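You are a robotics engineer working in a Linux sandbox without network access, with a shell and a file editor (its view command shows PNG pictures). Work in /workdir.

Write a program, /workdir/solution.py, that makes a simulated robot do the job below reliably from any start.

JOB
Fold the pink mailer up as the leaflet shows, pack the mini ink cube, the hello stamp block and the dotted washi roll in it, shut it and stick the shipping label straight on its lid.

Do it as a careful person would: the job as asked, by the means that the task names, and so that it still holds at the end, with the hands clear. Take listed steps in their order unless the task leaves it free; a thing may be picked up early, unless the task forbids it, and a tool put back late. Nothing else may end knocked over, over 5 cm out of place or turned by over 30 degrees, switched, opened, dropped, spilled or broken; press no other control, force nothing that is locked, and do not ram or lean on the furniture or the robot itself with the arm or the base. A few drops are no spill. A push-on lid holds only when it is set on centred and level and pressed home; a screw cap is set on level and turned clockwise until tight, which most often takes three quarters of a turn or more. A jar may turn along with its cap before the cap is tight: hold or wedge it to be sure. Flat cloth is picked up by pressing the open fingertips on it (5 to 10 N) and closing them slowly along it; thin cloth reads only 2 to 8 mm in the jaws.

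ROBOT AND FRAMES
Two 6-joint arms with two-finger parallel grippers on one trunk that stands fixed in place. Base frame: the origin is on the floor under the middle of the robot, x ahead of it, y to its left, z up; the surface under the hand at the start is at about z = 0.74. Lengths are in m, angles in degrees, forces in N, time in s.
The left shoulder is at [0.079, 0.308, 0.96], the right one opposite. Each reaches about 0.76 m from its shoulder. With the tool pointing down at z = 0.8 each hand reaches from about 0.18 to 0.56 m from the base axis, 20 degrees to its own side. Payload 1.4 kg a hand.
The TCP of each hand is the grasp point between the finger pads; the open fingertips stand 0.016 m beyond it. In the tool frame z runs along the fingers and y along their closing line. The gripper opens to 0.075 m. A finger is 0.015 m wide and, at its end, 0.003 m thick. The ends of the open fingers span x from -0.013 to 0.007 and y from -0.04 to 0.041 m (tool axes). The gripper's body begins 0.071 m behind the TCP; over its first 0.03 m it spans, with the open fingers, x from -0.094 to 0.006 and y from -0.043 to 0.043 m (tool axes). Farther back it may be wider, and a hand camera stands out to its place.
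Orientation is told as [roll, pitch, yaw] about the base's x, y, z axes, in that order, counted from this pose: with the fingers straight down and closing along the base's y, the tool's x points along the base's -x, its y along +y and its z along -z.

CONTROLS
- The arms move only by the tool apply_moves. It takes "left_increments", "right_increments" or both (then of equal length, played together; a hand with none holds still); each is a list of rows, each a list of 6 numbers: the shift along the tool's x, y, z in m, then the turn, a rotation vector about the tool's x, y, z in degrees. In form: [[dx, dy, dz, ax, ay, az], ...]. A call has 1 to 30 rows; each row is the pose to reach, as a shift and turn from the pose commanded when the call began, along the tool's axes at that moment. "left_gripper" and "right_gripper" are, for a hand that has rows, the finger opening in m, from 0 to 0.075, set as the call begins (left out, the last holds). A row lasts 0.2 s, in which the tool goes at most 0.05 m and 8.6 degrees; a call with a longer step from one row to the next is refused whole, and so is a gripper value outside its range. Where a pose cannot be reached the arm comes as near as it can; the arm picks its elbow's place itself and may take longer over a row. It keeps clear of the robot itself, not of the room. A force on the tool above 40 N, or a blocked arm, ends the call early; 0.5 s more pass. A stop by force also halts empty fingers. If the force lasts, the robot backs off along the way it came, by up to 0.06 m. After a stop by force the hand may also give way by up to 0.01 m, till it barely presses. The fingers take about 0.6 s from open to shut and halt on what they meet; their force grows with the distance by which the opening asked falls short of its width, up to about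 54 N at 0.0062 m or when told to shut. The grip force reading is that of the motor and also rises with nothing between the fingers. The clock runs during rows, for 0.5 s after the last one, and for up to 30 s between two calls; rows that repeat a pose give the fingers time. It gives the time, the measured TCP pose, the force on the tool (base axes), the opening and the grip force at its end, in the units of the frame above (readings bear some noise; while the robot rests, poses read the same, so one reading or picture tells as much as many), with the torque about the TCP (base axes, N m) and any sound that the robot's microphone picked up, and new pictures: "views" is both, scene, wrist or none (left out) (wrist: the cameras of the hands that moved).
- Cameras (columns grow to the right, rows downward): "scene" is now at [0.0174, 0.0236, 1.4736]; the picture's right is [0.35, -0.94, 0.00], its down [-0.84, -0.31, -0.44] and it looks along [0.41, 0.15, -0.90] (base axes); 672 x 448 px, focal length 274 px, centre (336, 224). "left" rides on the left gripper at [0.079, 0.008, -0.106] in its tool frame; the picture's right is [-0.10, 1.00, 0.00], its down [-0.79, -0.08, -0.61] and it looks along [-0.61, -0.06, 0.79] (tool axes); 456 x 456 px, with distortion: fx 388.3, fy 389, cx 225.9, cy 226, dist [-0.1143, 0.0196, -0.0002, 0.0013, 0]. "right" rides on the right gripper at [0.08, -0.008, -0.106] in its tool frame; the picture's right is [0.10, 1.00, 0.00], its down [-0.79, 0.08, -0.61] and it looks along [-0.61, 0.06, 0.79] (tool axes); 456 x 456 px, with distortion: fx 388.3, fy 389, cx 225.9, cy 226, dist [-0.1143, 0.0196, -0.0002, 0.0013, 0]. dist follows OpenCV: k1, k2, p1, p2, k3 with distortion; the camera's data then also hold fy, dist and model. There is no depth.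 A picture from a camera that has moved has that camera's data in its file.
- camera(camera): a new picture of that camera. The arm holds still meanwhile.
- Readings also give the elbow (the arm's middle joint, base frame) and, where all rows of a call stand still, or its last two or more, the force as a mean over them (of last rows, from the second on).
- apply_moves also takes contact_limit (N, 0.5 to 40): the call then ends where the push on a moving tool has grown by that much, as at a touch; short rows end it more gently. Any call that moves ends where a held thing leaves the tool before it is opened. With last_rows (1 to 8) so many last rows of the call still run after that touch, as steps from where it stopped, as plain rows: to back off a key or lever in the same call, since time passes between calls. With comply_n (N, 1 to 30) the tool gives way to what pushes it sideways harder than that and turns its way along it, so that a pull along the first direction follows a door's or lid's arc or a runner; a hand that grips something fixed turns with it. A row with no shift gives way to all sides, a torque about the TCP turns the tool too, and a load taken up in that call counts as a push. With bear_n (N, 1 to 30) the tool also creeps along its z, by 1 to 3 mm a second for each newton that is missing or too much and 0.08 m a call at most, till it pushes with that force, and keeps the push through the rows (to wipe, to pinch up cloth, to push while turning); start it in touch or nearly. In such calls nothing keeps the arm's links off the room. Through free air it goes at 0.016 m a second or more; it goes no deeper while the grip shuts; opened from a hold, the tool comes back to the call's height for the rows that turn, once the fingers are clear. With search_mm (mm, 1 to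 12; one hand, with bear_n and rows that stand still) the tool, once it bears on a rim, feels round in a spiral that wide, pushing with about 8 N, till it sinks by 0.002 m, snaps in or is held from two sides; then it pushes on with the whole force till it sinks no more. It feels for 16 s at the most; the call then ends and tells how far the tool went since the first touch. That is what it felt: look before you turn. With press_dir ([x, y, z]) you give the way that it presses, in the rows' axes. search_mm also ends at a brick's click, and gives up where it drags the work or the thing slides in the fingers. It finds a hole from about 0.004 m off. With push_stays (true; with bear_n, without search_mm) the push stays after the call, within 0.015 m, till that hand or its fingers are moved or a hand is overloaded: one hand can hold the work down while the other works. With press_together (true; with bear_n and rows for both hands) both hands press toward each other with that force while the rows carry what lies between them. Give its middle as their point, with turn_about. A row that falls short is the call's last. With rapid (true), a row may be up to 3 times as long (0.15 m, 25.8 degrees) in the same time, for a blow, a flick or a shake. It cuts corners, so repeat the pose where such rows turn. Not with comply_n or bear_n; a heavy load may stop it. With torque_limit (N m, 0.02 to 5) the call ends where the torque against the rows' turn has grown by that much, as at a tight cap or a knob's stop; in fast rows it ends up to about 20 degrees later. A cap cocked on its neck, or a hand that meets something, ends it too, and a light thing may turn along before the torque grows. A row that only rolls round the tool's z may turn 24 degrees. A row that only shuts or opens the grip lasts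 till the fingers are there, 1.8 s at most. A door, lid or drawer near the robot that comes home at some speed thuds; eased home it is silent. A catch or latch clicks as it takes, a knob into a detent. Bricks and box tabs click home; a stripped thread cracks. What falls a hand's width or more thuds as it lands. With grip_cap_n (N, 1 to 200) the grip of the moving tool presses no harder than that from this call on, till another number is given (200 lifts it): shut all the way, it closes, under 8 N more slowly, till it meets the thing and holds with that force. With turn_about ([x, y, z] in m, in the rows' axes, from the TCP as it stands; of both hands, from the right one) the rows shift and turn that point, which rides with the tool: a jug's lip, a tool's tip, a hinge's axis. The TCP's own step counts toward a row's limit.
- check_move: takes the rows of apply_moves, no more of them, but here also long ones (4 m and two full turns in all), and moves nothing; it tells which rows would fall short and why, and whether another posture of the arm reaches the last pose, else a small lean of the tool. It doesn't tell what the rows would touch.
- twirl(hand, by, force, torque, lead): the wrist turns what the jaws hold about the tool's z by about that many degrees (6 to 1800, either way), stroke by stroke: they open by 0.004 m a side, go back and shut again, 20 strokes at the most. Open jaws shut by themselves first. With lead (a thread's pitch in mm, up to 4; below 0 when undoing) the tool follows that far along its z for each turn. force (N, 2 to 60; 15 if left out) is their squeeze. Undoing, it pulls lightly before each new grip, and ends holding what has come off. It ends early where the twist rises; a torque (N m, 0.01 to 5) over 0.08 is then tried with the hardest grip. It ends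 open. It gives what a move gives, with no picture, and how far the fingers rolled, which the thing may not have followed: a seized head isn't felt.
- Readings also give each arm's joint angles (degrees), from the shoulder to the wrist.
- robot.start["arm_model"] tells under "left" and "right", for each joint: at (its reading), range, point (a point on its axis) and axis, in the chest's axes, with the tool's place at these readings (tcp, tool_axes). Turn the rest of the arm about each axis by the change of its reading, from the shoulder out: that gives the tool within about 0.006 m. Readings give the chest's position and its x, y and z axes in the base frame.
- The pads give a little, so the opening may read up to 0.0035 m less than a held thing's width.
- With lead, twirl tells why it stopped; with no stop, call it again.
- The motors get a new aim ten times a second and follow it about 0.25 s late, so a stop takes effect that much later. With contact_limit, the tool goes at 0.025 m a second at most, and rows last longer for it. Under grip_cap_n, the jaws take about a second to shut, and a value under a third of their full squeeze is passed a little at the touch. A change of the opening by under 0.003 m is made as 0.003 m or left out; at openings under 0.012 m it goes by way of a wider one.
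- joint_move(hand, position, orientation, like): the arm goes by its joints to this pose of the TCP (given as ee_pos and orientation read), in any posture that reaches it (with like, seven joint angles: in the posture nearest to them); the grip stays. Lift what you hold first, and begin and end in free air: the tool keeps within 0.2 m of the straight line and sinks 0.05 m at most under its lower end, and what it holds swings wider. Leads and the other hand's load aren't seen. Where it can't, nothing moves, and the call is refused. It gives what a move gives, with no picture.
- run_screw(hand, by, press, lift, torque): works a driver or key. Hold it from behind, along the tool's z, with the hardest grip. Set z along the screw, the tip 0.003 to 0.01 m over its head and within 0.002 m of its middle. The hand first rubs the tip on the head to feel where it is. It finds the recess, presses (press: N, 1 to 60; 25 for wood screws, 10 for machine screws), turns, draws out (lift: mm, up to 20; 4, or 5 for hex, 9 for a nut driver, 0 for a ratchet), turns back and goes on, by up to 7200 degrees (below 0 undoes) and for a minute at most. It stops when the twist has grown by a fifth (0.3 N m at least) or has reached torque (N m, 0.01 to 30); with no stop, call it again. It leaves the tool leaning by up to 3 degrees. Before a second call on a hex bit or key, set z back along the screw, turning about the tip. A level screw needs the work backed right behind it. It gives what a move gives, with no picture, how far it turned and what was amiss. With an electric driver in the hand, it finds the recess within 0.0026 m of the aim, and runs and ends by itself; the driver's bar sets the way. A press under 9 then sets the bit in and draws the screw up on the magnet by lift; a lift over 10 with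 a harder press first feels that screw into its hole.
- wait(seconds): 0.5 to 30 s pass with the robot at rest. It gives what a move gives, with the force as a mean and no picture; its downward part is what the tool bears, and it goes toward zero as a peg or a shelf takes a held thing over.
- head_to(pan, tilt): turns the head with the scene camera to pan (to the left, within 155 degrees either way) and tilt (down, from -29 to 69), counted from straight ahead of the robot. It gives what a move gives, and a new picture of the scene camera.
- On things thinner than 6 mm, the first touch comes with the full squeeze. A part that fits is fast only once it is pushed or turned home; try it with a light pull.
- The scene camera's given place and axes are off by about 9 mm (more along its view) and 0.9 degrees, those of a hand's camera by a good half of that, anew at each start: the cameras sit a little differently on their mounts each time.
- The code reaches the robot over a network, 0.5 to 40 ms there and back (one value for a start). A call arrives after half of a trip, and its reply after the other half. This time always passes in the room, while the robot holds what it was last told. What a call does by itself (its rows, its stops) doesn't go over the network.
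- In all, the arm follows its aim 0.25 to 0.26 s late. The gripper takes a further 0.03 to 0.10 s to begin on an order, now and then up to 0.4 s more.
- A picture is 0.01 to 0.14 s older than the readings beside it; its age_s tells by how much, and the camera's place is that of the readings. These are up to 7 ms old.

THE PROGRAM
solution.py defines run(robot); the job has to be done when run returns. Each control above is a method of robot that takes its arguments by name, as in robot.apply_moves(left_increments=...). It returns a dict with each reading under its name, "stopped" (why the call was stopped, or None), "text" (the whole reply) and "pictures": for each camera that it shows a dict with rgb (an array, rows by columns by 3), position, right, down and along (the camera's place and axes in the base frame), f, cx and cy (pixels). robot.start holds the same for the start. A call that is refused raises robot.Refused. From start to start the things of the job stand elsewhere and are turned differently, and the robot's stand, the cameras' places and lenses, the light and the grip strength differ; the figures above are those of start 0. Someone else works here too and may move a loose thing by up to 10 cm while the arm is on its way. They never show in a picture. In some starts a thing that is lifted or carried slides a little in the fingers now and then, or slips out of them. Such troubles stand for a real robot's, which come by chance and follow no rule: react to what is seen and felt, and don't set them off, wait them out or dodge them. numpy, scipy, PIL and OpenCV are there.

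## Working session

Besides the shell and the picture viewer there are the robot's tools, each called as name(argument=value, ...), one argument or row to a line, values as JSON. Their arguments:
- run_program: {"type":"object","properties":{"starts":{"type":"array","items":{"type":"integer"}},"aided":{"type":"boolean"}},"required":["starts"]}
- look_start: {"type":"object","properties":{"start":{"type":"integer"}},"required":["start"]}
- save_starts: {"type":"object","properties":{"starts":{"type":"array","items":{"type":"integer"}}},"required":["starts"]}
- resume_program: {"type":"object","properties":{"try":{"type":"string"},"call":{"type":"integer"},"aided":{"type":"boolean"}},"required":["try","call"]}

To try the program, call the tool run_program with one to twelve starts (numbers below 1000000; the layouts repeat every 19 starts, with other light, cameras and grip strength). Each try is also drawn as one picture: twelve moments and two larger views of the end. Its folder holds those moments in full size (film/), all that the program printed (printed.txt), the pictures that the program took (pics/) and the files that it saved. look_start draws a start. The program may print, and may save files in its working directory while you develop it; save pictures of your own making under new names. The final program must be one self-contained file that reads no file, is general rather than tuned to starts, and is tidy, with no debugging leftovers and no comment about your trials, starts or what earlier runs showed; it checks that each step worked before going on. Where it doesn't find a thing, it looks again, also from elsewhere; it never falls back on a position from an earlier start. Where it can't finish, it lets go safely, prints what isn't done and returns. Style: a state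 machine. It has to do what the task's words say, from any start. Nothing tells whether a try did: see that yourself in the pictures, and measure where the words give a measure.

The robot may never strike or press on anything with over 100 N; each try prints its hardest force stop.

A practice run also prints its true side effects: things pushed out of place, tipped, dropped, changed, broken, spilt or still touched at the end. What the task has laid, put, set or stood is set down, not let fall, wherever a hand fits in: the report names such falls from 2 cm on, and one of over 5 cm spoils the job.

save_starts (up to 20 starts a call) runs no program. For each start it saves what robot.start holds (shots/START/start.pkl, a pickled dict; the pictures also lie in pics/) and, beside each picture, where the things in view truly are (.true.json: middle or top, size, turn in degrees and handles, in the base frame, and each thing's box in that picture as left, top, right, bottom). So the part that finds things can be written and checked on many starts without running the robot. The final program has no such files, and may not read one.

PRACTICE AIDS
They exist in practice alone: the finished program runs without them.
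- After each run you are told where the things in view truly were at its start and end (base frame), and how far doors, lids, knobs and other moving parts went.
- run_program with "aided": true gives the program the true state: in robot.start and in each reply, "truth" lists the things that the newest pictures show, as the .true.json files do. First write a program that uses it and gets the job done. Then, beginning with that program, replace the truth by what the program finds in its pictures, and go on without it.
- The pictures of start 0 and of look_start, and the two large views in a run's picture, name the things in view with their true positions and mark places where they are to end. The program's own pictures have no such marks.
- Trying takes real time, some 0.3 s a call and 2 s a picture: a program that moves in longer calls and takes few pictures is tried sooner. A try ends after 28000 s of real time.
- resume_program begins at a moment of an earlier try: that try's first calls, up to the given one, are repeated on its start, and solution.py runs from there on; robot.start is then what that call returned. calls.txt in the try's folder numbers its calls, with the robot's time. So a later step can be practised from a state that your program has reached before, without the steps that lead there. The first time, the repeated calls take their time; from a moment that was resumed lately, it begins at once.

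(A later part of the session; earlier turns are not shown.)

```bash
cd /workdir && ls && wc -l src/*.py && dev/py dev/build.py lib && dev/lg 100.169 | head -30
```

```text
dev
old
pics
runs
shots
solution.py
src
start0
tmp
   234 src/10_geometry.py
   123 src/20_mailer.py
   182 src/30_vision.py
   109 src/35_things.py
   251 src/40_tracker.py
   243 src/50_motion.py
   275 src/55_hand.py
   430 src/58_strokes.py
   676 src/60_job.py
  2523 total
169: 53 square_up l;!the mailer does not come to lie square;127 square_up left f1;!the mailer does not come to lie square;207 square_up left f2;!the mailer does not come to lie square;290 square_up left f3;!the mailer does not come to lie square;376 give_up l;!! Not done: folding the mailer up, packing it, shutting it, sticking the label on;
```

```bash
cd /workdir && sed -n 1,330p src/60_job.py
```

```text
# ---------------------------------------------------------------------------------------------
# Sliding the blank to where both hands can work on it

BLANK_MIDDLE = frame((38, 0, 0))
FINGER_SPOTS = np.array([(-28, 204, 0), (-28, -204, 0), (-76, 135, 0), (214, 76, 0)])  # where fingers touch the mat
WRIST_SPOTS = np.array([(250, 225, 130), (250, -225, 130), (285, 225, 130)])  # how far out the wrists swing
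CAMERA_SPOTS = lattice([-170], (-140, 140), [0])  # how near the robot the hands' cameras come


def work_place(room, angles, slack=18):
    """Where the mailer should lie with such folds. That is where it lies now, unless it does worse there by slack.
    The last of the fingers' and of the wrists' spots belong to raising the lid."""
    hand, raised = leading_hand(room), angles.get("back", 0) > 10
    fingers, wrists = (spots[:-1 if raised else None] * (1, SIDE[hand], 1) for spots in (FINGER_SPOTS, WRIST_SPOTS))
    bulk = np.vstack([card_points(folded(np.eye(4), angles), ["flap"])[::3], wrists])
    to_mat, (_, mat_y, mat_yaw) = inverse(room.mat), plan_of(room.mat)

    def worth(plans):
        x, y, yaw = plans.T
        ahead, aside, up = place(to_mat, spread_out(bulk, plans)).T
        middle = place(inverse(room.label.pose), spread_out(BLANK_MIDDLE[None, :3, 3], plans))[:, 0]
        nearest = spread_out(CAMERA_SPOTS, plans)[..., 0].min(axis=1)
        lacks = {"leaflet": np.minimum(ahead - LEAFLET_SLOPE * up - LEAFLET_FOOT, 250 - np.abs(aside)).max(axis=0) + 14,
                 "mat": (np.abs(place(to_mat, spread_out(fingers, plans))[..., :2]) - MAT).max(axis=(1, 2)) + 10,
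                 "feeder": 250 - norm(middle - np.clip(middle, *np.transpose(FEEDER))),
                 "base": np.maximum((178 - nearest) / 2, 2 * raised * (174 - nearest)),
                 "reach": norm(spread_out(fingers, plans)[:, -1] - SHOULDER[hand]) - 595,
                 "walls": np.abs(place(to_mat, plans * (1, 1, 0))[:, 1]) + 380 - BOOTH_WALLS}
        return -(4 * np.maximum(list(lacks.values()), 0).sum(axis=0) + 2 * np.abs(wrap(yaw - mat_yaw / 5))
                 + 0.6 * np.abs(x - 355) + 0.2 * np.abs(y - mat_y - 10) + 0.5 * np.maximum(np.abs(y) - 70, 0))

    now = plan_of(room.tracker.box)
    best = best_plan(worth, vec(350, 0, mat_yaw / 5), 160, 4, 0, 1)
    return lying(*(now if np.diff(worth(np.array([now, best])))[0] < slack else best))


def leading_hand(room):
    """The hand that begins the folding: the left one, unless the mat lies far to the right."""
    return "left" if room.mat[1, 3] > -110 else "right"


def in_slot(slot, camera_side, tilt, y=76.7, z=0.8, cant=6):
    """One tip of the open fingers in a slot of the floor, the other a little above the card."""
    finger = 30 * slot * (1 if camera_side else -1)
    return stance((0, slot * y, z + 6 * sin(tilt)), camera_side, (tilt, camera_side + 180), (cant, 90 * slot),
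                  at=(0, finger, 0))


def drag(room, goal):
    """Takes the blank along by a slot, as far towards the goal as one hand can."""
    body, tracker = room.body, room.tracker
    stops = [tracker.box @ BLANK_MIDDLE, goal @ BLANK_MIDDLE]
    if apart(*stops)[1] > 25:
        stops[1:1] = [frame(stops[1][:3, 3] + (-12, 8, 0), stop[:3, :3]) for stop in stops]
    path = [stop @ inverse(BLANK_MIDDLE) for stop in stops[:1] + in_steps({"blank": stops}, 25, 12)["blank"]]
    reached, hand, hook = 1, None, None
    for name in sorted(HANDS, key=lambda name: -SIDE[name] * goal[1, 3]):
        points = room.obstacles(name)
        points = points[points[:, 2] > 6]
        for tilt, camera_side, slot in itertools.product((0, 9, 18), (180, 0), (SIDE[name], -SIDE[name])):
            pose = in_slot(slot, camera_side, tilt, z=8)
            count = len(list(itertools.takewhile(lambda stop: room.allows(name, [stop @ pose], 60, points, 8), path)))
            if count > reached:
                reached, hand, hook = count, name, functools.partial(in_slot, slot, camera_side, tilt)
    require(hand, "no hand can take the mailer along")
    for _ in range(2):
        room.travel(hand, tracker.box @ hook(81, 25), 60)
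        room.look([hand])
        if apart(body.goal(hand), tracker.box @ hook(81, 25))[0] < 8:
            break
    body.move(hand, tracker.box @ hook(81, 6), speed=40)
    body.settle(hand)
    body.move(hand, tracker.box @ hook(81, 2), push=-1.5 * EZ)
    inward = unit((tracker.box @ (hook(70) - hook(80)))[:3, 3])
    down = (np.clip(0.7 * (body.pose(hand)[2, 3] - body.goal(hand)[2, 3]), -1, 3) - 2.2) * EZ
    body.move(hand, tracker.box @ hook(64, 1), speed=10, push=0.7 * inward + down + 0.7 * EZ)
    body.move(hand, *(tracker.box @ shifted(hook(73), x * EX) for x in (6, -6, 0)), speed=20, push=down)
    aim = end = path[reached - 1]
    body.move(hand, *(stop @ hook() for stop in path[:reached]), speed=45, push=down)
    for _ in range(4):
        tracker.put_box(*plan_of(end), 20, 15)
        room.look([hand])
        lost = apart(body.pose(hand), tracker.box @ hook())[0] > 18
        if lost or norm(vec(*apart(end, tracker.box)) / (4, 1.5)) < 1:
            break
        aim = blend(tracker.box, end, 0.9) @ inverse(tracker.box) @ aim
        body.move(hand, aim @ hook(), speed=25, push=down)
    eased = lying(*plan_of(body.pose(hand) @ inverse(hook())))
    body.move(hand, *(eased @ hook(77.5, z, cant) for z, cant in ((1, 6), (3, 0), (14, -10), (36, -10))), speed=40)


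# ---------------------------------------------------------------------------------------------
# Carrying the things to pack

GRIP_ON_ITEMS = 14.0
LEANS = (10, -12, 35, -28)


def gap_for(item):
    return 2 * item.half[1] + 18


def is_packed(item, box):
    return (np.abs(place(inverse(box), item.pose[:3, 3])[:2]) < (42, 66)).all()


def in_the_way(item, spot, box):
    """Whether an item at a spot lies where the card or the hands pass low during the folding."""
    local = np.abs(place(inverse(box), spot)[:2] - [(-20, 0), (100, 0)])
    return norm(np.maximum(local - [(70, 240), (215, 212)], 0)).min() < item.radius


def grasps(room, hand, item, pose, leans, points):
    """The grasps, as (side, lean), with which a hand can take or leave an item that has a pose."""
    sides = sorted(range(0, 360, item.symmetry), key=lambda side: abs(wrap(plan_of(pose)[2] + side)))
    for lean, side in itertools.product(leans, sides):
        grasp = pose @ item.grasp(side, lean)
        if room.allows(hand, [shifted(grasp, 4 * EZ), shifted(grasp, 40 * EZ)], gap_for(item), points, 8):
            yield side, lean


def can_carry(room, hand, item, stops, points):
    return room.allows(hand, in_steps({hand: stops}, 40, 20)[hand], 2 * item.half[1], points, 5)


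def hand_beside(box, spot):
    return "left" if place(inverse(box), spot)[1] > 0 else "right"


def way_into_box(box, hand, item):
    """The hand's poses that bring a held item from beside the mailer to just above its place in it."""
    x, y, _ = item.berth[:3, 3]
    stops = [(max(x - 6, -8), 175 * SIDE[hand], 28), (x - 6, 125 * SIDE[hand], 70), (x - 6, y, 70), (x - 2, y, 26), (x, y, 23),
             (x, y, CARD + 4)]
    return [box @ frame(stop) @ item.grasp(0, item.lean) for stop in stops]


def packing_grasp(room, hand, item, pose, box, points):
    """A grasp with which an item that has this pose can go straight into the mailer, or None."""
    for grasp in grasps(room, hand, item, pose, [item.lean], points):
        if can_carry(room, hand, item, [shifted(pose @ item.grasp(*grasp), 28 * EZ), way_into_box(box, hand, item)[0]], points):
            return grasp
    return None


def parking(room, item, box, for_folding):
    """A hand, a grasp and a free pose to which they can bring an item, best one fit to pack it from."""
    others = [thing for thing in room.items if thing is not item]
    card = card_points(room.tracker.panels())
    spots = [spot for spot in place(room.mat, lattice(range(-170, 171, 20), range(-372, 373, 12), [0]))
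             if not (for_folding and in_the_way(item, spot + 8 * unit(box[:3, 3] - spot), box))
             and norm(card - spot).min() > item.radius + 15
             and all(norm(spot - thing.pose[:3, 3]) > item.radius + thing.radius + 22 for thing in others)]
    spots.sort(key=lambda spot: norm(spot - item.pose[:3, 3]) + 2 * max(0, 400 - spot[0]))
    points = {hand: room.obstacles(hand, item) for hand in HANDS}
    picks = {hand: list(grasps(room, hand, item, item.pose, LEANS, points[hand])) for hand in HANDS}
    for packable, spot, yaw in itertools.product((True, False), spots[:120:3], (0, -45, 45, 90)[:1 + item.symmetry // 60]):
        pose, hand = lying(*spot[:2], yaw), hand_beside(box, spot)
        if not picks[hand] or packable and not packing_grasp(room, hand, item, pose, box, points[hand]):
            continue
        for (side, lean), pick in itertools.product(grasps(room, hand, item, pose, LEANS, points[hand]), picks[hand]):
            stops = [shifted(stop, 25 * EZ) for stop in (item.pose @ item.grasp(*pick), pose @ item.grasp(side, lean))]
            if pick[1] == lean and apart(*stops)[1] < 120 and can_carry(room, hand, item, stops, points[hand]):
                return hand, pick, pose @ lying(0, 0, side - pick[0])
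    raise Trouble(f"there is no way to put the {item.name} aside")


def pick(room, hand, item, grasp):
    """Takes hold of an item, after looking once more where it is."""
    body = room.body
    planned = item.pose @ item.grasp(*grasp)
    room.travel(hand, shifted(planned, 36 * EZ), OPEN)
    require(room.sees(item, body.view(hand)), f"the {item.name} is not where it was")
    pose = min((item.pose @ item.grasp(side, grasp[1]) for side in range(0, 360, item.symmetry)),
               key=lambda pose: apart(pose, planned)[1])
    if item.symmetry < 90:
        pose[:3, :3] = planned[:3, :3]
    require((np.array(apart(pose, planned)) < (14, 12)).all(), f"the {item.name} has been moved")
    body.move(hand, shifted(pose, 22 * EZ), gap=gap_for(item))
    body.move(hand, pose, speed=40)
    body.settle(hand)
    body.grip(hand, 0, grip_cap_n=GRIP_ON_ITEMS)
    room.load = hand, item, pose
    carry(room, shifted(pose, 8 * EZ))


def carry(room, *poses, speed=70.0):
    hand, item, _ = room.load
    for pose in poses:
        room.body.move(hand, pose, speed=speed)
        require(is_held(room), f"the {item.name} is not in the fingers")


def is_held(room):
    hand, item, _ = room.load
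    return abs(room.body.gap(hand) - 2 * item.half[1]) < 6


def put_down(room, rise):
    """Lowers the held item the last 4 mm, until it stands, and leaves it."""
    (hand, item, _), body = room.load, room.body
    body.settle(hand)
    pose = shifted(body.goal(hand), -4 * EZ)
    body.move(hand, pose, speed=20, push=-1.5 * EZ)
    body.move(hand, pose)
    body.grip(hand, 2 * item.half[1] + 7)
    room.load = None
    body.move(hand, shifted(pose, 22 * EZ), speed=40)
    body.move(hand, shifted(pose, rise))
    body.arms[hand].in_step = False


def put_back(room):
    """Returns the item to where it was taken, if it is still in the fingers."""
    hand, _, home = room.load
    if is_held(room):
        here = room.body.pose(hand)
        height = max(here[2, 3], 85 if apart(here, home)[0] > 60 else 0, home[2, 3] + 4)
        carry(room, *(shifted(pose, (height - pose[2, 3]) * EZ) for pose in (here, home)), shifted(home, 4 * EZ))
        put_down(room, 40 * EZ)
    else:
        room.load = None
        room.body.grip(hand, min(room.body.gap(hand) + 10, OPEN))
        room.body.move(hand, shifted(room.body.goal(hand), 40 * EZ))


def put_aside(room, item, box, for_folding):
    hand, grasp, pose = parking(room, item, box, for_folding)
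    pick(room, hand, item, grasp)
    start, end = room.body.goal(hand), pose @ item.grasp(*grasp)
    line = np.linspace(item.pose[:3, 3], pose[:3, 3], 20)
    crowded = any(norm(line - thing.pose[:3, 3]).min() < 85 for thing in room.items if thing is not item)
    rise = 25 if crowded else 9
    carry(room, shifted(start, (rise - 8) * EZ), shifted(end, rise * EZ), shifted(end, 4 * EZ))
    put_down(room, 40 * EZ)
    item.pose = pose
    room.body.grip(hand, OPEN)
    require(room.sees(item, room.body.view(hand)), f"the {item.name} is not where it was put")


# ---------------------------------------------------------------------------------------------
# The label. It is pinched by the end that overhangs its feeder and then stands out flat from the fingers.

LABEL_FREE = 58.0
LABEL_PLACE = vec(0, -20, 56)  # its middle on the shut lid


def label_grip(point, camera_side, heading, pitch=50, gap=0):
    """Fingers pointing ahead and down, one above the other, the camera to the left (1) or right (-1)."""
    z, x = vec(*polar(heading), 0), camera_side * vec(*polar(heading + 90), 0)
    return frame(point, turn(pitch * EY) @ np.array([x, cross(z, x), z]).T) @ frame((0, -camera_side * gap / 2, 0))


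def laying(style, slope, up=0, back=0, gap=0):
    """The hand's pose when the label's far end is on the lid and the rest slopes up to the fingers."""
    way = vec(*(LABEL_FREE * (1 - cos(slope)) - back) * polar(style[1]), LABEL_FREE * sin(slope) + up)
    return label_grip(LABEL_PLACE - 20 * EX + way, *style, gap=gap)


def at_feeder(label, style, ahead, up):
    return label.pose @ label_grip(vec(*ahead * polar(style[1]), label.height + up) - 21 * EX, *style)


def labelling_hand(room):
    return "left" if room.label.pose[1, 3] > room.tracker.box[1, 3] else "right"


def label_style(room, box):
    """A camera side and a heading with which the label can be both taken and laid, or None."""
    hand = labelling_hand(room)
    far_across = SIDE[hand] * box[1, 3] < -60  # the wrist then has to keep away from the other shoulder
    for heading, side in itertools.product((0, -10, 10, -20) if far_across else (10, 0, 20, 30, -10, -20), (1, -1)):
        style = side * SIDE[hand], heading * side * SIDE[hand]
        poses = [at_feeder(room.label, style, -19, 20), at_feeder(room.label, style, -11, 4),
                 box @ laying(style, 53, 25), box @ laying(style, 10, 4, 20)]
        if room.allows(hand, poses, 10, room.fixed, 6):
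            return style
    return None


# ---------------------------------------------------------------------------------------------
# The state machine. Each state does one step, checks it and names the next state.

BEARINGS = (  # of a hand's camera: its side of the hand, the hand's lean, which way it leans, the camera's distance
    (180, -15, 180, 260), (100, 0, 0, 225), (60, 25, 130, 215), (150, 25, 110, 225),
    (200, 30, 90, 215), (235, 5, 90, 205), (170, -5, 180, 195), (90, 22, 90, 235))


class Job:
    TRIES, VISITS = 4, 16  # how often a state may fail in a row, and how often it may be entered
    PARTS = {"pack": "folding the mailer up", "wing": "packing it", "take_label": "shutting it",
             "done": "sticking the label on"}  # each is complete once that state is reached

    def __init__(self, robot):
        self.robot, self.tracker = robot, Tracker()
        self.body = Body(robot, self.tracker)
        self.room = Room(self.body)
        self.hands = {name: Hand(name, self.room) for name in HANDS}
        self.worker, self.helper = self.hands.values()
        self.state, self.failures, self.history = "survey", 0, []
        self.style = None

    def swap_roles(self):
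        self.worker, self.helper = self.helper, self.worker

    def angle(self, crease):
        return self.tracker.angles[crease]

    def measure(self, **bent):
        """Looks at the creases just worked; those that exist twice are meant on the worker's side."""
        names = [name.replace("_", " ") for name in bent]
        self.room.look(bent={name if name in CREASES else f"{self.worker.name} {name}": angle
                             for name, angle in zip(names, bent.values())})

    def park(self):
        for hand in self.hands.values():
            hand.park()

    # -- getting ready

    def survey(self):
        room, tracker = self.room, self.tracker
        self.body.note(self.robot.head_to(pan=(0, -25, 25)[self.failures % 3], tilt=64))
        room.find_mat()
        self.body.swing(room.parked)
        view = room.find_mat()
        tracker.find_box(view, plan_of(room.mat), 240, 180)
        tracker.loosen(30, 3)
        tracker.update([view])
        require(tracker.agreement() > 0.6, "the mailer is not in sight")
```

```bash
cd /workdir && sed -n 330,676p src/60_job.py
```

```text
        require(tracker.agreement() > 0.6, "the mailer is not in sight")
        for thing in (room.label, *room.items):
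            if not room.sees(thing, view):
                room.search(thing)
            room.furnish()
        return "calibrate"

    def calibrate(self):
        """Learns the arms' and the cameras' errors by looking at the blank's corners from many sides."""
        room, tracker = self.room, self.tracker
        corners = [(x, s * y, 0) for x, y in ((-100, 85), (-54, 120), (54, 120), (104, 90), (200, 72)) for s in (1, -1)]
        self.park()
        for hand in HANDS:
            handy = vec(330, tracker.box[1, 3] + 100 * SIDE[hand], 0)
            targets = sorted(place(tracker.box, corners), key=lambda corner: norm(corner - handy))
            sights = (room.vantage(hand, place(tracker.box, (x, 0, 0)), *bearing) for x in (20, 75) for bearing in BEARINGS[::-1])
            views = list(itertools.islice(filter(None, sights), 2))
            for count, (*bearing, distance) in enumerate(BEARINGS, self.failures):
                sights = (room.vantage(hand, target, *bearing, distance + farther)
                          for farther in (0, 50) for target in [targets[count % 3]] + targets)
                views += itertools.islice(filter(None, sights), 1)
            require(len(views) >= 6, f"the {hand} camera cannot get near the mailer")
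            tips = find_fingertips(views)
            require(tips is not None, f"the {hand} camera does not show its fingertips")
            tracker.fit_fingertips(views[0], tips)
            tracker.update(views, (60, 40, 25, 12, 7, 4, 3))
            require(tracker.agreement() > 0.7, f"the {hand} camera's pictures do not agree")
            room.park(hand)
        room.look([])
        view = room.find_mat()
        for thing in (room.label, *room.items):
            room.sees(thing, view)
        room.furnish()
        return "make_room"

    def make_room(self):
        room = self.room
        box = work_place(room, {})
        for item in sorted(room.items, key=lambda item: -norm(item.pose[:3, 3] - box[:3, 3])):
            if in_the_way(item, item.pose[:3, 3], box):
                room.search(item)
                put_aside(room, item, box, for_folding=True)
                return "make_room"
        if self.worker.name != leading_hand(room):
            self.swap_roles()
        return "square_up"

    def square_up(self):
        for attempt in range(4):
            goal = work_place(self.room, self.tracker.angles, 18 + 6 * attempt + 24 * self.failures)
            if max(apart(goal, self.tracker.box)) < 1:
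                return "raise_lid" if self.angle("back") < 22 else "stand_ear"
            self.park()
            drag(self.room, goal)
            self.park()
            self.room.look([])
        raise Trouble("the mailer does not come to lie square")

    # -- folding the tray

    def raise_lid(self):
        hold_floor(self.helper)
        if self.angle("back") < 10:
            pry_lid(self.worker, (5.5, 6.5, 5, 7.5)[self.failures])
            self.measure(back=17)
        swing_lid(self.worker, 78)
        self.measure(back=33)
        require(self.angle("back") >= 22, "the back wall does not stay up")
        return "square_up"

    def stand_ear(self):
        hold_floor(self.helper)
        if self.worker.angle("front ear") < 12:
            pry_front_ear(self.worker, (4.5, 6, 5, 7)[self.failures])
            self.measure(front_ear=30)
            require(self.worker.angle("front ear") >= 12, "the front ear did not come off the mat")
        else:
            self.worker.approach(at_flat_ear(30, 62))
        stand_front_ear(self.worker)
        self.measure(front_ear=88)
        require(self.worker.angle("front ear") > 68, "the front ear does not stand")
        return "lift_front"

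    def lift_front(self):
        hold_floor(self.helper)
        lift_front_wall(self.worker)
        self.measure(front=38)
        require(self.angle("front") > 24, "the front wall does not stay up")
        return "stand_back"

    def stand_back(self):
        self.worker.stand_by()
        hold_side_flap(self.helper)
        harder = self.failures if self.angle("back") > 60 else 0
        bend_back_wall_over(self.worker, 149 + harder, 9 + harder)
        self.measure(back=88)
        require(self.angle("back") > 80 - self.failures, "the back wall does not stand")
        return "first_back_ear"

    def first_back_ear(self):
        hold_side_flap(self.helper)
        tuck_back_ear(self.worker, 157)
        self.measure(back=75, back_ear=92)
        require(self.worker.angle("back ear") >= TUCKED, "a back ear does not stay in")
        if self.angle("back") < 85:
            swing_lid(self.worker, 97)
            self.measure(back=88)
        return "stand_front"

    def stand_front(self):
        hold_side_wall(self.worker)
        raise_front_wall(self.helper)
        self.tracker.expect("front", 89, 1.5)
        return "side_wall"

    def side_wall(self):
        hand = self.worker
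        hold_front_wall(self.helper)
        if hand.angle("top") < 12:
            curl_side_flap(hand, (5, 6, 4.5, 7)[self.failures])
            self.measure(top=28)
            require(hand.angle("top") >= 12, "the side flap did not come off the mat")
        raise_side_wall(hand)
        hand.expect(SPRUNG_SIDE)
        roll_side_wall(hand)
        click_side_wall(hand)
        if self.body.clicked:
            hand.expect(LOCKED_SIDE)
        self.measure(outer=hand.angle("outer"))
        require(hand.angle("outer") > 80, "the side wall did not lock")
        self.tracker.lock({f"{hand.name} {crease}": angle for crease, angle in LOCKED_SIDE.items()})
        self.tracker.lock({"front": 89.5, "back": 89.5})
        if not self.body.clicked:
            press_side_wall(hand)
        return "pack" if self.helper.angle("outer") > 80 else "change_sides"

    def change_sides(self):
        self.helper.stand_by()
        self.swap_roles()
        return "other_ears"

    def other_ears(self):
        hold_front_wall(self.helper)
        if self.worker.angle("back ear") < TUCKED:
            tuck_back_ear(self.worker, 147 + 3 * self.failures)
            self.measure(back_ear=92)
        if self.worker.angle("front ear") < TUCKED:
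            tuck_front_ear(self.worker, 154 + 3 * self.failures)
            self.measure(front_ear=92)
        require(min(self.worker.angle("back ear"), self.worker.angle("front ear")) >= TUCKED, "an ear does not stay in")
        return "side_wall"

    # -- packing

    def pack(self):
        room = self.room
        self.park()
        view = room.look([])[0]
        for item in room.items:
            if not room.sees(item, view) and not is_packed(item, self.tracker.box):
                room.search(item)
        loose = [item for item in room.items if not is_packed(item, self.tracker.box)]
        if not loose:
            return "wing"
        item, box = loose[0], self.tracker.box
        hand = hand_beside(box, item.pose[:3, 3])
        grasp = packing_grasp(room, hand, item, item.pose, box, room.obstacles(hand, item))
        if not grasp:
            put_aside(room, item, box, for_folding=False)
            return "pack"
        pick(room, hand, item, grasp)
        carry(room, shifted(self.body.goal(hand), 20 * EZ), *way_into_box(box, hand, item)[:2])
        room.look([hand])
        carry(room, *way_into_box(self.tracker.box, hand, item)[2:], speed=50)
        put_down(room, self.tracker.box[:3, :3] @ (-8, 0, 75))
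        item.pose = self.tracker.box @ item.berth
        return "pack"

    # -- shutting

    def wing(self):
        self.worker.stand_by()
        hold_front_wall(self.helper)
        fold_wing(self.worker)
        self.measure(wing=91)
        require(self.worker.angle("wing") > 78, "a wing does not stay folded")
        if self.helper.angle("wing") > 70:
            return "tuck_flap"
        self.swap_roles()
        return "wing"

    def tuck_flap(self):
        hold_front_wall(self.helper)
        fold_tuck_flap(self.worker)
        self.measure(flap=45)
        require(self.angle("flap") > 30, "the tuck flap does not stay folded")
        return "make_elbow_room"

    def make_elbow_room(self):
        """Slides the mailer, while its front wall can still be held, to where the label can be laid on it."""
        away = vec(8, *vec(-4, -3) * SIDE[labelling_hand(self.room)])
        places = [lying(*plan_of(self.tracker.box) + steps * away) for steps in range(-1, 10)]
        fit = list(itertools.islice((box for box in places if label_style(self.room, box)), 3))
        if fit and fit[0] is not places[0]:
            self.worker.park()
            hold_front_wall(self.helper)
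            slide_tray(self.helper, fit[-1])
            require(apart(self.tracker.box, fit[-1])[0] < 15, "the mailer did not come along")
        return "shut"

    def look_at_lid(self):
        self.worker.stand_by()
        self.tracker.expect("flap", 89, 1)
        self.measure(lid=91)
        if self.angle("lid") < FLAP_INSIDE:
            self.tracker.expect("flap", 50, 3)

    def shut(self):
        hand = self.worker
        if self.failures:
            self.look_at_lid()
        hold_wall_top(self.helper)
        if self.angle("lid") > FLAP_INSIDE:
            hand.approach(on_lid(55), 52)
        else:
            if self.angle("lid") > 33:
                open_lid(hand)
                self.measure(lid=20)
            steer_lid(hand, (1, 2, 2.6, 1.6)[self.failures])
        press_lid(hand)
        self.look_at_lid()
        require(self.angle("lid") > 86, "the lid does not stay shut")
        self.tracker.lock({"back": 91, "lid": 91, "flap": 89, "left wing": 90, "right wing": 90})
        return "take_label"

    # -- labelling

    def take_label(self):
        room, body, label, name = self.room, self.body, self.room.label, labelling_hand(self.room)
        self.worker, self.helper = self.hands[name], self.hands[OTHER[name]]
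        self.worker.let_go()
        self.helper.stand_by()
        self.style = label_style(room, self.tracker.box)
        require(self.style, "the label is out of reach")
        pose = functools.partial(at_feeder, label, self.style)
        room.travel(name, pose(-37, 62), 30)
        require(room.sees(label, body.view(name)), "the label is not on its feeder")
        body.move(name, pose(-19, 20), pose(-11, 0))
        body.settle(name)
        body.move(name, pose(2, -1), pose(2, 6), speed=20)
        body.move(name, pose(0, 3), gap=16)
        body.move(name, pose(-2, 2), gap=0, grip_cap_n=15)
        body.grip(name, 0)
        body.move(name, pose(1, 15), pose(11, 35), pose(16, 55), pose(11, 80), speed=30)
        body.swing({name: self.tracker.box @ laying(self.style, 53, 50)}, speed=80)
        require(not room.sees(label, body.view("scene")), "the label has stayed on its feeder")
        return "lay_label"

    def lay_label(self):
        body, name, style = self.body, self.worker.name, self.style
        for up in (16, 5):
            self.room.look()
            body.move(name, self.tracker.box @ laying(style, 53, up), speed=40)
            body.settle(name)
        body.move(name, *(self.tracker.box @ laying(style, slope) for slope in (48, 35, 20, 10)), speed=30)
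        return "leave_label"

    def leave_label(self):
        """The label sticks to the lower finger, so it is held down while that is drawn away."""
        body, name, style, box = self.body, self.worker.name, self.style, self.tracker.box
        away = box @ laying(style, 10, 0, 52, 10)
        if apart(body.pose(name), away)[0] > 20:
            hold_label(self.helper)
            if body.gap(name) < 5:
                body.move(name, box @ laying(style, 10, gap=10), gap=10)
            body.move(name, box @ laying(style, 10, -2, 22, 10), away, speed=20)
        require(apart(body.pose(name), away)[0] < 20, "the label does not come off the finger")
        body.arms[name].in_step = False
        return "press_label"

    def press_label(self):
        hand = self.worker

        def pose(x, y, up):
            return stance((LABEL_PLACE + (x, y, up)) * (1, SIDE[hand.name], 1), 180, (18, 90))

        self.helper.stand_by()
        hand.approach(pose(31, 0, 25))
        for x, y in itertools.product(np.linspace(32, -32, 6), (0, 17, -17)):
            hand.stroke([pose(x, y, up) for up in (8, 0, 0, 0, 0, 11)], np.outer((0, -1, -7, -7, 0, 0), EZ))
        hand.by(0, 0, 40)
        return "finish"

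    def finish(self):
        self.park()
        view, wanted = self.room.look([])[0], self.tracker.box @ frame(LABEL_PLACE)
        pink = redness(view.colours(0.8))

        def contrast(plans):
            inner, outer = (place(wanted, spread_out(self.room.label.outline(grow, -2), plans)) for grow in (-2.5, 2.5))
            return np.tanh(20 * (view.read(pink, outer) - view.read(pink, inner))).mean(axis=1)

        plan = best_plan(contrast, np.zeros(3), 24, 1.5, 15, 1)
        require(contrast(plan[None])[0] > 0.4, "the label is not on the lid")
        require(norm(plan[:2]) < 14 and abs(plan[2]) < 7, "the label is not straight in its place")
        return "done"

    def done(self):
        print("The mailer is folded, packed, shut and labelled.")

    # -- when a step fails

    def recover(self):
        """Frees the hands. A front wall that nothing else holds up yet is kept for the next try."""
        if self.room.load:
            put_back(self.room)
        if self.state not in ("lay_label", "leave_label"):
            self.worker.back_off()
        if self.state == "side_wall" and self.helper.holds == "pinch":
            pinch_wall(self.helper)
        else:
            self.helper.back_off()

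    def give_up(self):
        for action in (self.recover, self.worker.back_off, self.helper.back_off, self.park):
            with contextlib.suppress(Trouble):
                action()
        print("Not done:", ", ".join(part for state, part in self.PARTS.items() if state not in self.history))

    def step(self):
        self.history.append(self.state)
        try:
            require(self.history.count(self.state) <= self.VISITS, "this is getting nowhere")
            if self.failures:
                self.recover()
            self.state, self.failures = getattr(self, self.state)(), 0
        except Trouble as trouble:
            print(f"{self.state}: {trouble}")
            self.failures += 1
            if self.failures == self.TRIES:
                self.state, self.failures = "give_up", 0


def run(robot):
    job = Job(robot)
    while job.state:
        job.step()
```

```bash
cd /workdir && W=220 dev/lg 100.169 40 92
```

```text
[41] travel r[-11 -77 56] e[0.2 -0.2 0.9] F[0 -0 -0] g75.0/0 W4/2 
[43] travel r[-15 -75 85] e[0.5 -0.4 -0.1] F[0 0 -0] g75.0/0 W4/1 
[45] travel r[-98 -43 41] e[-3.5 0.5 -1.4] F[0 -0 0] g75.0/0 W3/2 
[47] travel r[-130 -67 35] e[-1 -1.2 0.4] F[0 0 -0] g75.0/0 W3/2 back:0
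[49] travel r[-5 -176 36] e[0.4 -0.6 0.5] F[0 0 -0] g75.0/0 W3/5 
[50] look rrrrrrrrrr box [350.2  44.3  51.7] T356,47,52 agr 0.75 65/9/74/34/96/114/70/45/52/117 
[51] travel r[-379 -196 200] e[0.2 0.3 -0.3] F[0 -0 0] g75.0/0 W4/2 back:0
[52] look s box [350.3  44.4  51.7] T356,47,52 agr 0.97 370 
[53] find white s [ 378.2 -232.7   -0.1] (array([ 385., -231.,   75.]), -90.0, 0)
[53] find purple s [469.2 336.6  -5.4] (array([475., 342.,   8.]), 177.0, 0)
[53] find teal s [212.1 358.6 -40.4] (array([216., 363.,   9.]), 49.0, 0)
[53] find tan s [354.6 416.   48.8] (array([359., 422.,   9.]), 49.0, 0)
== 53 make_room left f0 t=96.5
== 53 square_up left f0 t=96.5
[54] travel l[269 314 199] e[0.1 -0.2 -1.3] F[-0 -0 1] g75.0/0 W4/3 
[55] travel r[-379 -197 200] e[-0.5 -0.1 -0.4] F[0 0 0] g75.0/0 W2/3 
[56] travel l[-1 53 28] e[-1.1 2 -0.6] F[0 -0 0] g60.0/0 W2/2 
[58] look ls box [350.3  44.   51.8] T356,47,52 agr 0.90 20/259 
[59] drag l[-1 54 9] e[-1.4 2.6 -0.6] F[0 -0 0] g60.0/0 W1/3 
[62] drag l[0 54 5] e[0 2.5 -0 ] F[0 -0 -2] g60.0/0 W4/3 back:0 lt:0 li:0 lfe:0
[63] drag l[0 54 3] e[0.2 19.7 -1.1] F[-1 -3 -4] g60.3/1 W7/4 lo:0
[64] drag l[0 53 4] e[0.2 10.1 0.5] F[-1 -2 -5] g60.0/0 W3/3 
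[65] drag l[31 93 6] e[-18.6 22.2 2.3] F[3 -2 -3] g60.0/0 W9/4 lid:0 lw:0 :T355,55,49
[67] look ls box [335.5  81.2  38.5] T355,55,49 agr 0.23 1/101 back=-13(0)
[67] look ls box [349.5  51.8  48.4] T355,55,49 agr 0.83 20/265 back=-7~2(0)
[68] drag l[21 90 30] e[0.8 0.1 -0.9] F[-0 -0 1] g60.0/0 W2/3 
[69] travel l[245 324 199] e[0.3 0.1 -1.1] F[-0 -0 1] g75.0/0 W1/1 front:2 rfe:0
[70] travel r[-372 -224 200] e[-0.3 0.1 -0.2] F[0 -0 0] g75.0/0 W2/1 
[71] look s box [349.2  51.9  48.5] T355,55,49 agr 0.97 368 front=-0(2) back=-1(0)
[72] travel l[247 323 200] e[0.9 0.4 -0.3] F[-0 -0 0] g75.0/0 W2/1 
[73] travel r[-372 -223 200] e[-0.1 0 -0.2] F[-0 -0 0] g75.0/0 W1/2 
[74] travel l[-1 53 28] e[-0.9 2 -0.6] F[0 -0 0] g60.0/0 W2/2 front:0
[76] look ls box [349.2  51.6  48.6] T355,55,49 agr 0.89 20/266 
[77] drag l[-1 53 8] e[-0.6 2.3 -0.7] F[0 -0 0] g60.0/0 W1/2 
[81] drag l[-0 53 5] e[-0.4 1.7 -0.1] F[-0 -0 -2] g60.0/0 W4/2 
[82] drag l[-0 52 3] e[-0.5 18.1 -0.9] F[-0 -3 -4] g60.3/1 W8/3 lo:0
[83] drag l[-1 52 5] e[-0.7 8.8 0.7] F[-1 -2 -5] g60.0/0 W5/1 
[84] drag l[22 88 6] e[-19.3 20.6 2.2] F[3 -2 -3] g60.0/0 W6/2 back:0 :T354,62,46
[86] look ls box [345.8  66.4  45.5] T354,62,46 agr 0.80 0/266 back=-4(0) lid=1(-0)
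[87] drag l[12 84 30] e[0.5 1.2 -0.6] F[-0 -0 0] g60.0/0 W1/2 
[88] travel l[220 323 200] e[-0.4 0.5 -0.3] F[0 -0 0] g75.0/0 W3/1 front:2
[89] travel r[-368 -256 199] e[-0.3 -0.4 -1.2] F[0 0 1] g75.0/0 W2/4 
[90] look s box [346.2  65.4  46. ] T354,62,46 agr 0.98 364 front=-0(2) back=-1(0) lid=1(-0)
[91] travel l[224 323 200] e[0.1 0.7 0 ] F[-0 -0 0] g75.0/0 W2/3 
[92] travel r[-370 -251 199] e[-0.2 -0.5 -1.2] F[0 0 1] g75.0/0 W2/2 
```

```bash
cd /workdir && cat src/20_mailer.py && ls runs/100_start169/pics | sed -n 1,200p | tr '\n' ' ' | cut -c1-1500
```

```text
# ---------------------------------------------------------------------------------------------
# The mailer. Its frame lies on the mat under the middle of its floor, x towards the lid, y left.

CARD = 2.7
HALF_DEPTH, HALF_WIDTH, WALL = 51.5, 83.2, 53.1
EAR_HINGE, TOP_HINGE, INNER_HINGE, INNER_END = 80.0, 136.3, 143.2, 194.1
LID_HINGE, FLAP_HINGE, FLAP_END, WING_HINGE = 104.6, 204.2, 251.0, 71.9
LOCKED_SIDE = {"outer": 90, "top": 81, "inner": 98, "front ear": 89.5, "back ear": 89.5}
TUCKED = 62.0  # the least angle at which an ear counts as folded in
FLAP_INSIDE = 70.0  # the lid rests beyond this angle only with its flap behind the front wall
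INSIDE = ("ear", "inner", "wing", "flap")  # the panels that end up hidden
SPRUNG_SIDE = {**LOCKED_SIDE, "outer": 50, "top": 51, "inner": 62}


class Panel:
    """A stiff part of the blank: its outline as it lies flat and the crease that it hangs on."""

    def __init__(self, parent, pivot, axis, outline, holes=()):
        self.parent = parent
        self.pivot, self.axis = vec(*pivot, CARD / 2), vec(*axis, 0)
        self.outline = np.array(outline, float)
        self.holes = [np.array(hole, float) for hole in holes]

    def covers(self, points):
        a, b = self.outline, np.roll(self.outline, -1, axis=0)
        x, y = points[:, :1], points[:, 1:2]
        meets = a[:, 0] + (y - a[:, 1]) * (b[:, 0] - a[:, 0]) / (b[:, 1] - a[:, 1] + 1e-12)
        return (((a[:, 1] > y) != (b[:, 1] > y)) & (x < meets)).sum(axis=1) % 2 == 1

    def rim(self, step=3.0):
        """Points along the panel's edges, each with the edge's outward normal."""
        rows = []
        for index, loop in enumerate([self.outline] + self.holes):
            outward = np.sign(cv2.contourArea(loop.astype(np.float32), oriented=True)) * (-1 if index else 1)
            for a, b in zip(loop, np.roll(loop, -1, axis=0)):
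                length, way = norm(b - a), unit(b - a)
                count = int((length - 2) / step)
                for k in range(count):
                    point = a + way * (1.5 + (k + 0.5) / count * (length - 3))
                    rows.append([*point, outward * way[1], -outward * way[0]])
        return np.array(rows)

    def face(self, step=9.0):
        """Points spread over the panel."""
        low, high = self.outline.min(axis=0), self.outline.max(axis=0)
        points = lattice(*(np.linspace(a + 1, b - 1, int((b - a) / step) + 2) for a, b in zip(low, high)))
        points = points[self.covers(points)]
        return np.c_[points, np.full(len(points), CARD / 2)]


def make_panels():
    def both_halves(half):
        return half + [(x, -y) for x, y in half[::-1] if y]

    d, w = HALF_DEPTH, HALF_WIDTH
    slot = np.array([(-10.5, 75.4), (10.5, 75.4), (10.5, 79.8), (-10.5, 79.8)])
    ear = np.array([(54.6, 80), (54.5, 122.5), (58.5, 127.1), (86.5, 127.1), (101, 102), (102.3, 80)])
    wing = np.array([(107.3, 71.9), (108.9, 80.1), (113.7, 89.2), (123.2, 99), (135.1, 107.6), (149.3, 115.8),
                     (182.4, 115.8), (197.7, 71.9)])
    outer = np.array([(-52.6, w), (-53, TOP_HINGE), (53, TOP_HINGE), (52.6, w)])
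    top = np.array([(-48.7, TOP_HINGE), (-48.7, INNER_HINGE), (48.7, INNER_HINGE), (48.7, TOP_HINGE)])
    inner = np.array([(-48.7, INNER_HINGE), (-45.8, INNER_END), (-9.5, INNER_END), (-8, 197.3), (8, 197.3),
                      (9.5, INNER_END), (45.8, INNER_END), (48.7, INNER_HINGE)])
    front = [(-93.3, 0), (-94.5, 5.2), (-98.8, 9.5), (-104.3, 10.8), (-104.3, 80), (-d, 80)]
    flap = [(FLAP_HINGE, 67.4), (229.6, 67.5), (237.6, 65.6), (244.7, 60.8), (249.2, 53.9), (FLAP_END, 45.8)]
    panels = {
        "floor": Panel(None, (0, 0), (0, 0), both_halves([(-d, w), (d, w)]), [slot, slot * (1, -1)]),
        "front": Panel("floor", (-d, 0), (0, 1), both_halves(front)),
        "back": Panel("floor", (d, 0), (0, -1), both_halves([(d, 80), (LID_HINGE, 80)])),
        "lid": Panel("back", (LID_HINGE, 0), (0, -1), both_halves([(LID_HINGE, 71.9), (FLAP_HINGE, 71.9)])),
        "flap": Panel("lid", (FLAP_HINGE, 0), (0, -1), both_halves(flap)),
    }
    for side, s in SIDE.items():
        panels[side + " outer"] = Panel("floor", (0, s * w), (s, 0), outer * (1, s))
        panels[side + " top"] = Panel(side + " outer", (0, s * TOP_HINGE), (s, 0), top * (1, s))
        panels[side + " inner"] = Panel(side + " top", (0, s * INNER_HINGE), (s, 0), inner * (1, s))
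        panels[side + " front ear"] = Panel("front", (0, s * EAR_HINGE), (s, 0), ear * (-1, s))
        panels[side + " back ear"] = Panel("back", (0, s * EAR_HINGE), (s, 0), ear * (1, s))
        panels[side + " wing"] = Panel("lid", (0, s * WING_HINGE), (s, 0), wing * (1, s))
    return panels


PANELS = make_panels()
CREASES = list(PANELS)[1:]
RIMS = {name: panel.rim() for name, panel in PANELS.items()}
FACES = {name: panel.face() for name, panel in PANELS.items()}


def lineage(name):
    """The creases between the floor and a panel."""
    return [] if name == "floor" else lineage(PANELS[name].parent) + [name]


def folded(base, angles):
    """For each panel, the motion from the flat blank's frame to where the panel is."""
    poses = {"floor": base}
    for name in CREASES:
        panel = PANELS[name]
        poses[name] = poses[panel.parent] @ about(panel.pivot, panel.axis * angles.get(name, 0.0))
    return poses


def card_points(poses, names=PANELS):
    return np.vstack([place(poses[name], FACES[name]) for name in names])


def on(panel, point, **angles):
    """Where a point of the flat blank is in the mailer's frame when creases are bent as named."""
    return place(folded(np.eye(4), {name.replace("_", " "): angle for name, angle in angles.items()})[panel], point)


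def first_hit(poses, eye, points, skip=None):
    """Where the sight lines to the points first meet card, as a share of their length; each may skip a panel."""
    nearest = np.full(len(points), np.inf)
    for name, pose in poses.items():
        back = inverse(pose)
        start, ends = place(back, eye), place(back, points)
        share = (CARD / 2 - start[2]) / (ends[:, 2] - start[2] + 1e-9)
        hit = (share > 0) & (skip != name) & PANELS[name].covers(start[:2] + share[:, None] * (ends - start)[:, :2])
        nearest[hit] = np.minimum(nearest[hit], share[hit])
    return nearest


000_left.json 000_left.png 000_right.json 000_right.png 000_scene.json 000_scene.png 001_scene.json 001_scene.png 002_scene.json 002_scene.png 007_scene.json 007_scene.png 013_left.json 013_left.png 015_left.json 015_left.png 018_left.json 018_left.png 020_left.json 020_left.png 023_left.json 023_left.png 025_left.json 025_left.png 028_left.json 028_left.png 030_left.json 030_left.png 033_left.json 033_left.png 035_left.json 035_left.png 041_right.json 041_right.png 043_right.json 043_right.png 046_right.json 046_right.png 048_right.json 048_right.png 051_right.json 051_right.png 053_right.json 053_right.png 056_right.json 056_right.png 058_right.json 058_right.png 061_right.json 061_right.png 063_right.json 063_right.png 066_scene.json 066_scene.png 067_scene.json 067_scene.png 072_left.json 072_left.png 073_scene.json 073_scene.png 082_left.json 082_left.png 083_scene.json 083_scene.png 088_scene.json 088_scene.png 093_left.json 093_left.png 094_scene.json 094_scene.png 104_left.json 104_left.png 105_scene.json 105_scene.png 110_scene.json 110_scene.png 114_left.json 114_left.png 115_scene.json 115_scene.png 124_left.json 124_left.png 125_scene.json 125_scene.png 129_scene.json 129_scene.png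 133_left.json 133_left.png 134_scene.json 134_scene.png 144_left.json 144_left.png 145_scene.json 145_scene.png 149_scene.json 149_scene.png 157_left.json 157_left.png 158_scene.json 158_scene.png 168_left.json 168_left.png 169_scene.json 169_scene.png 173_scene.json 173_scene.png 177_l
```

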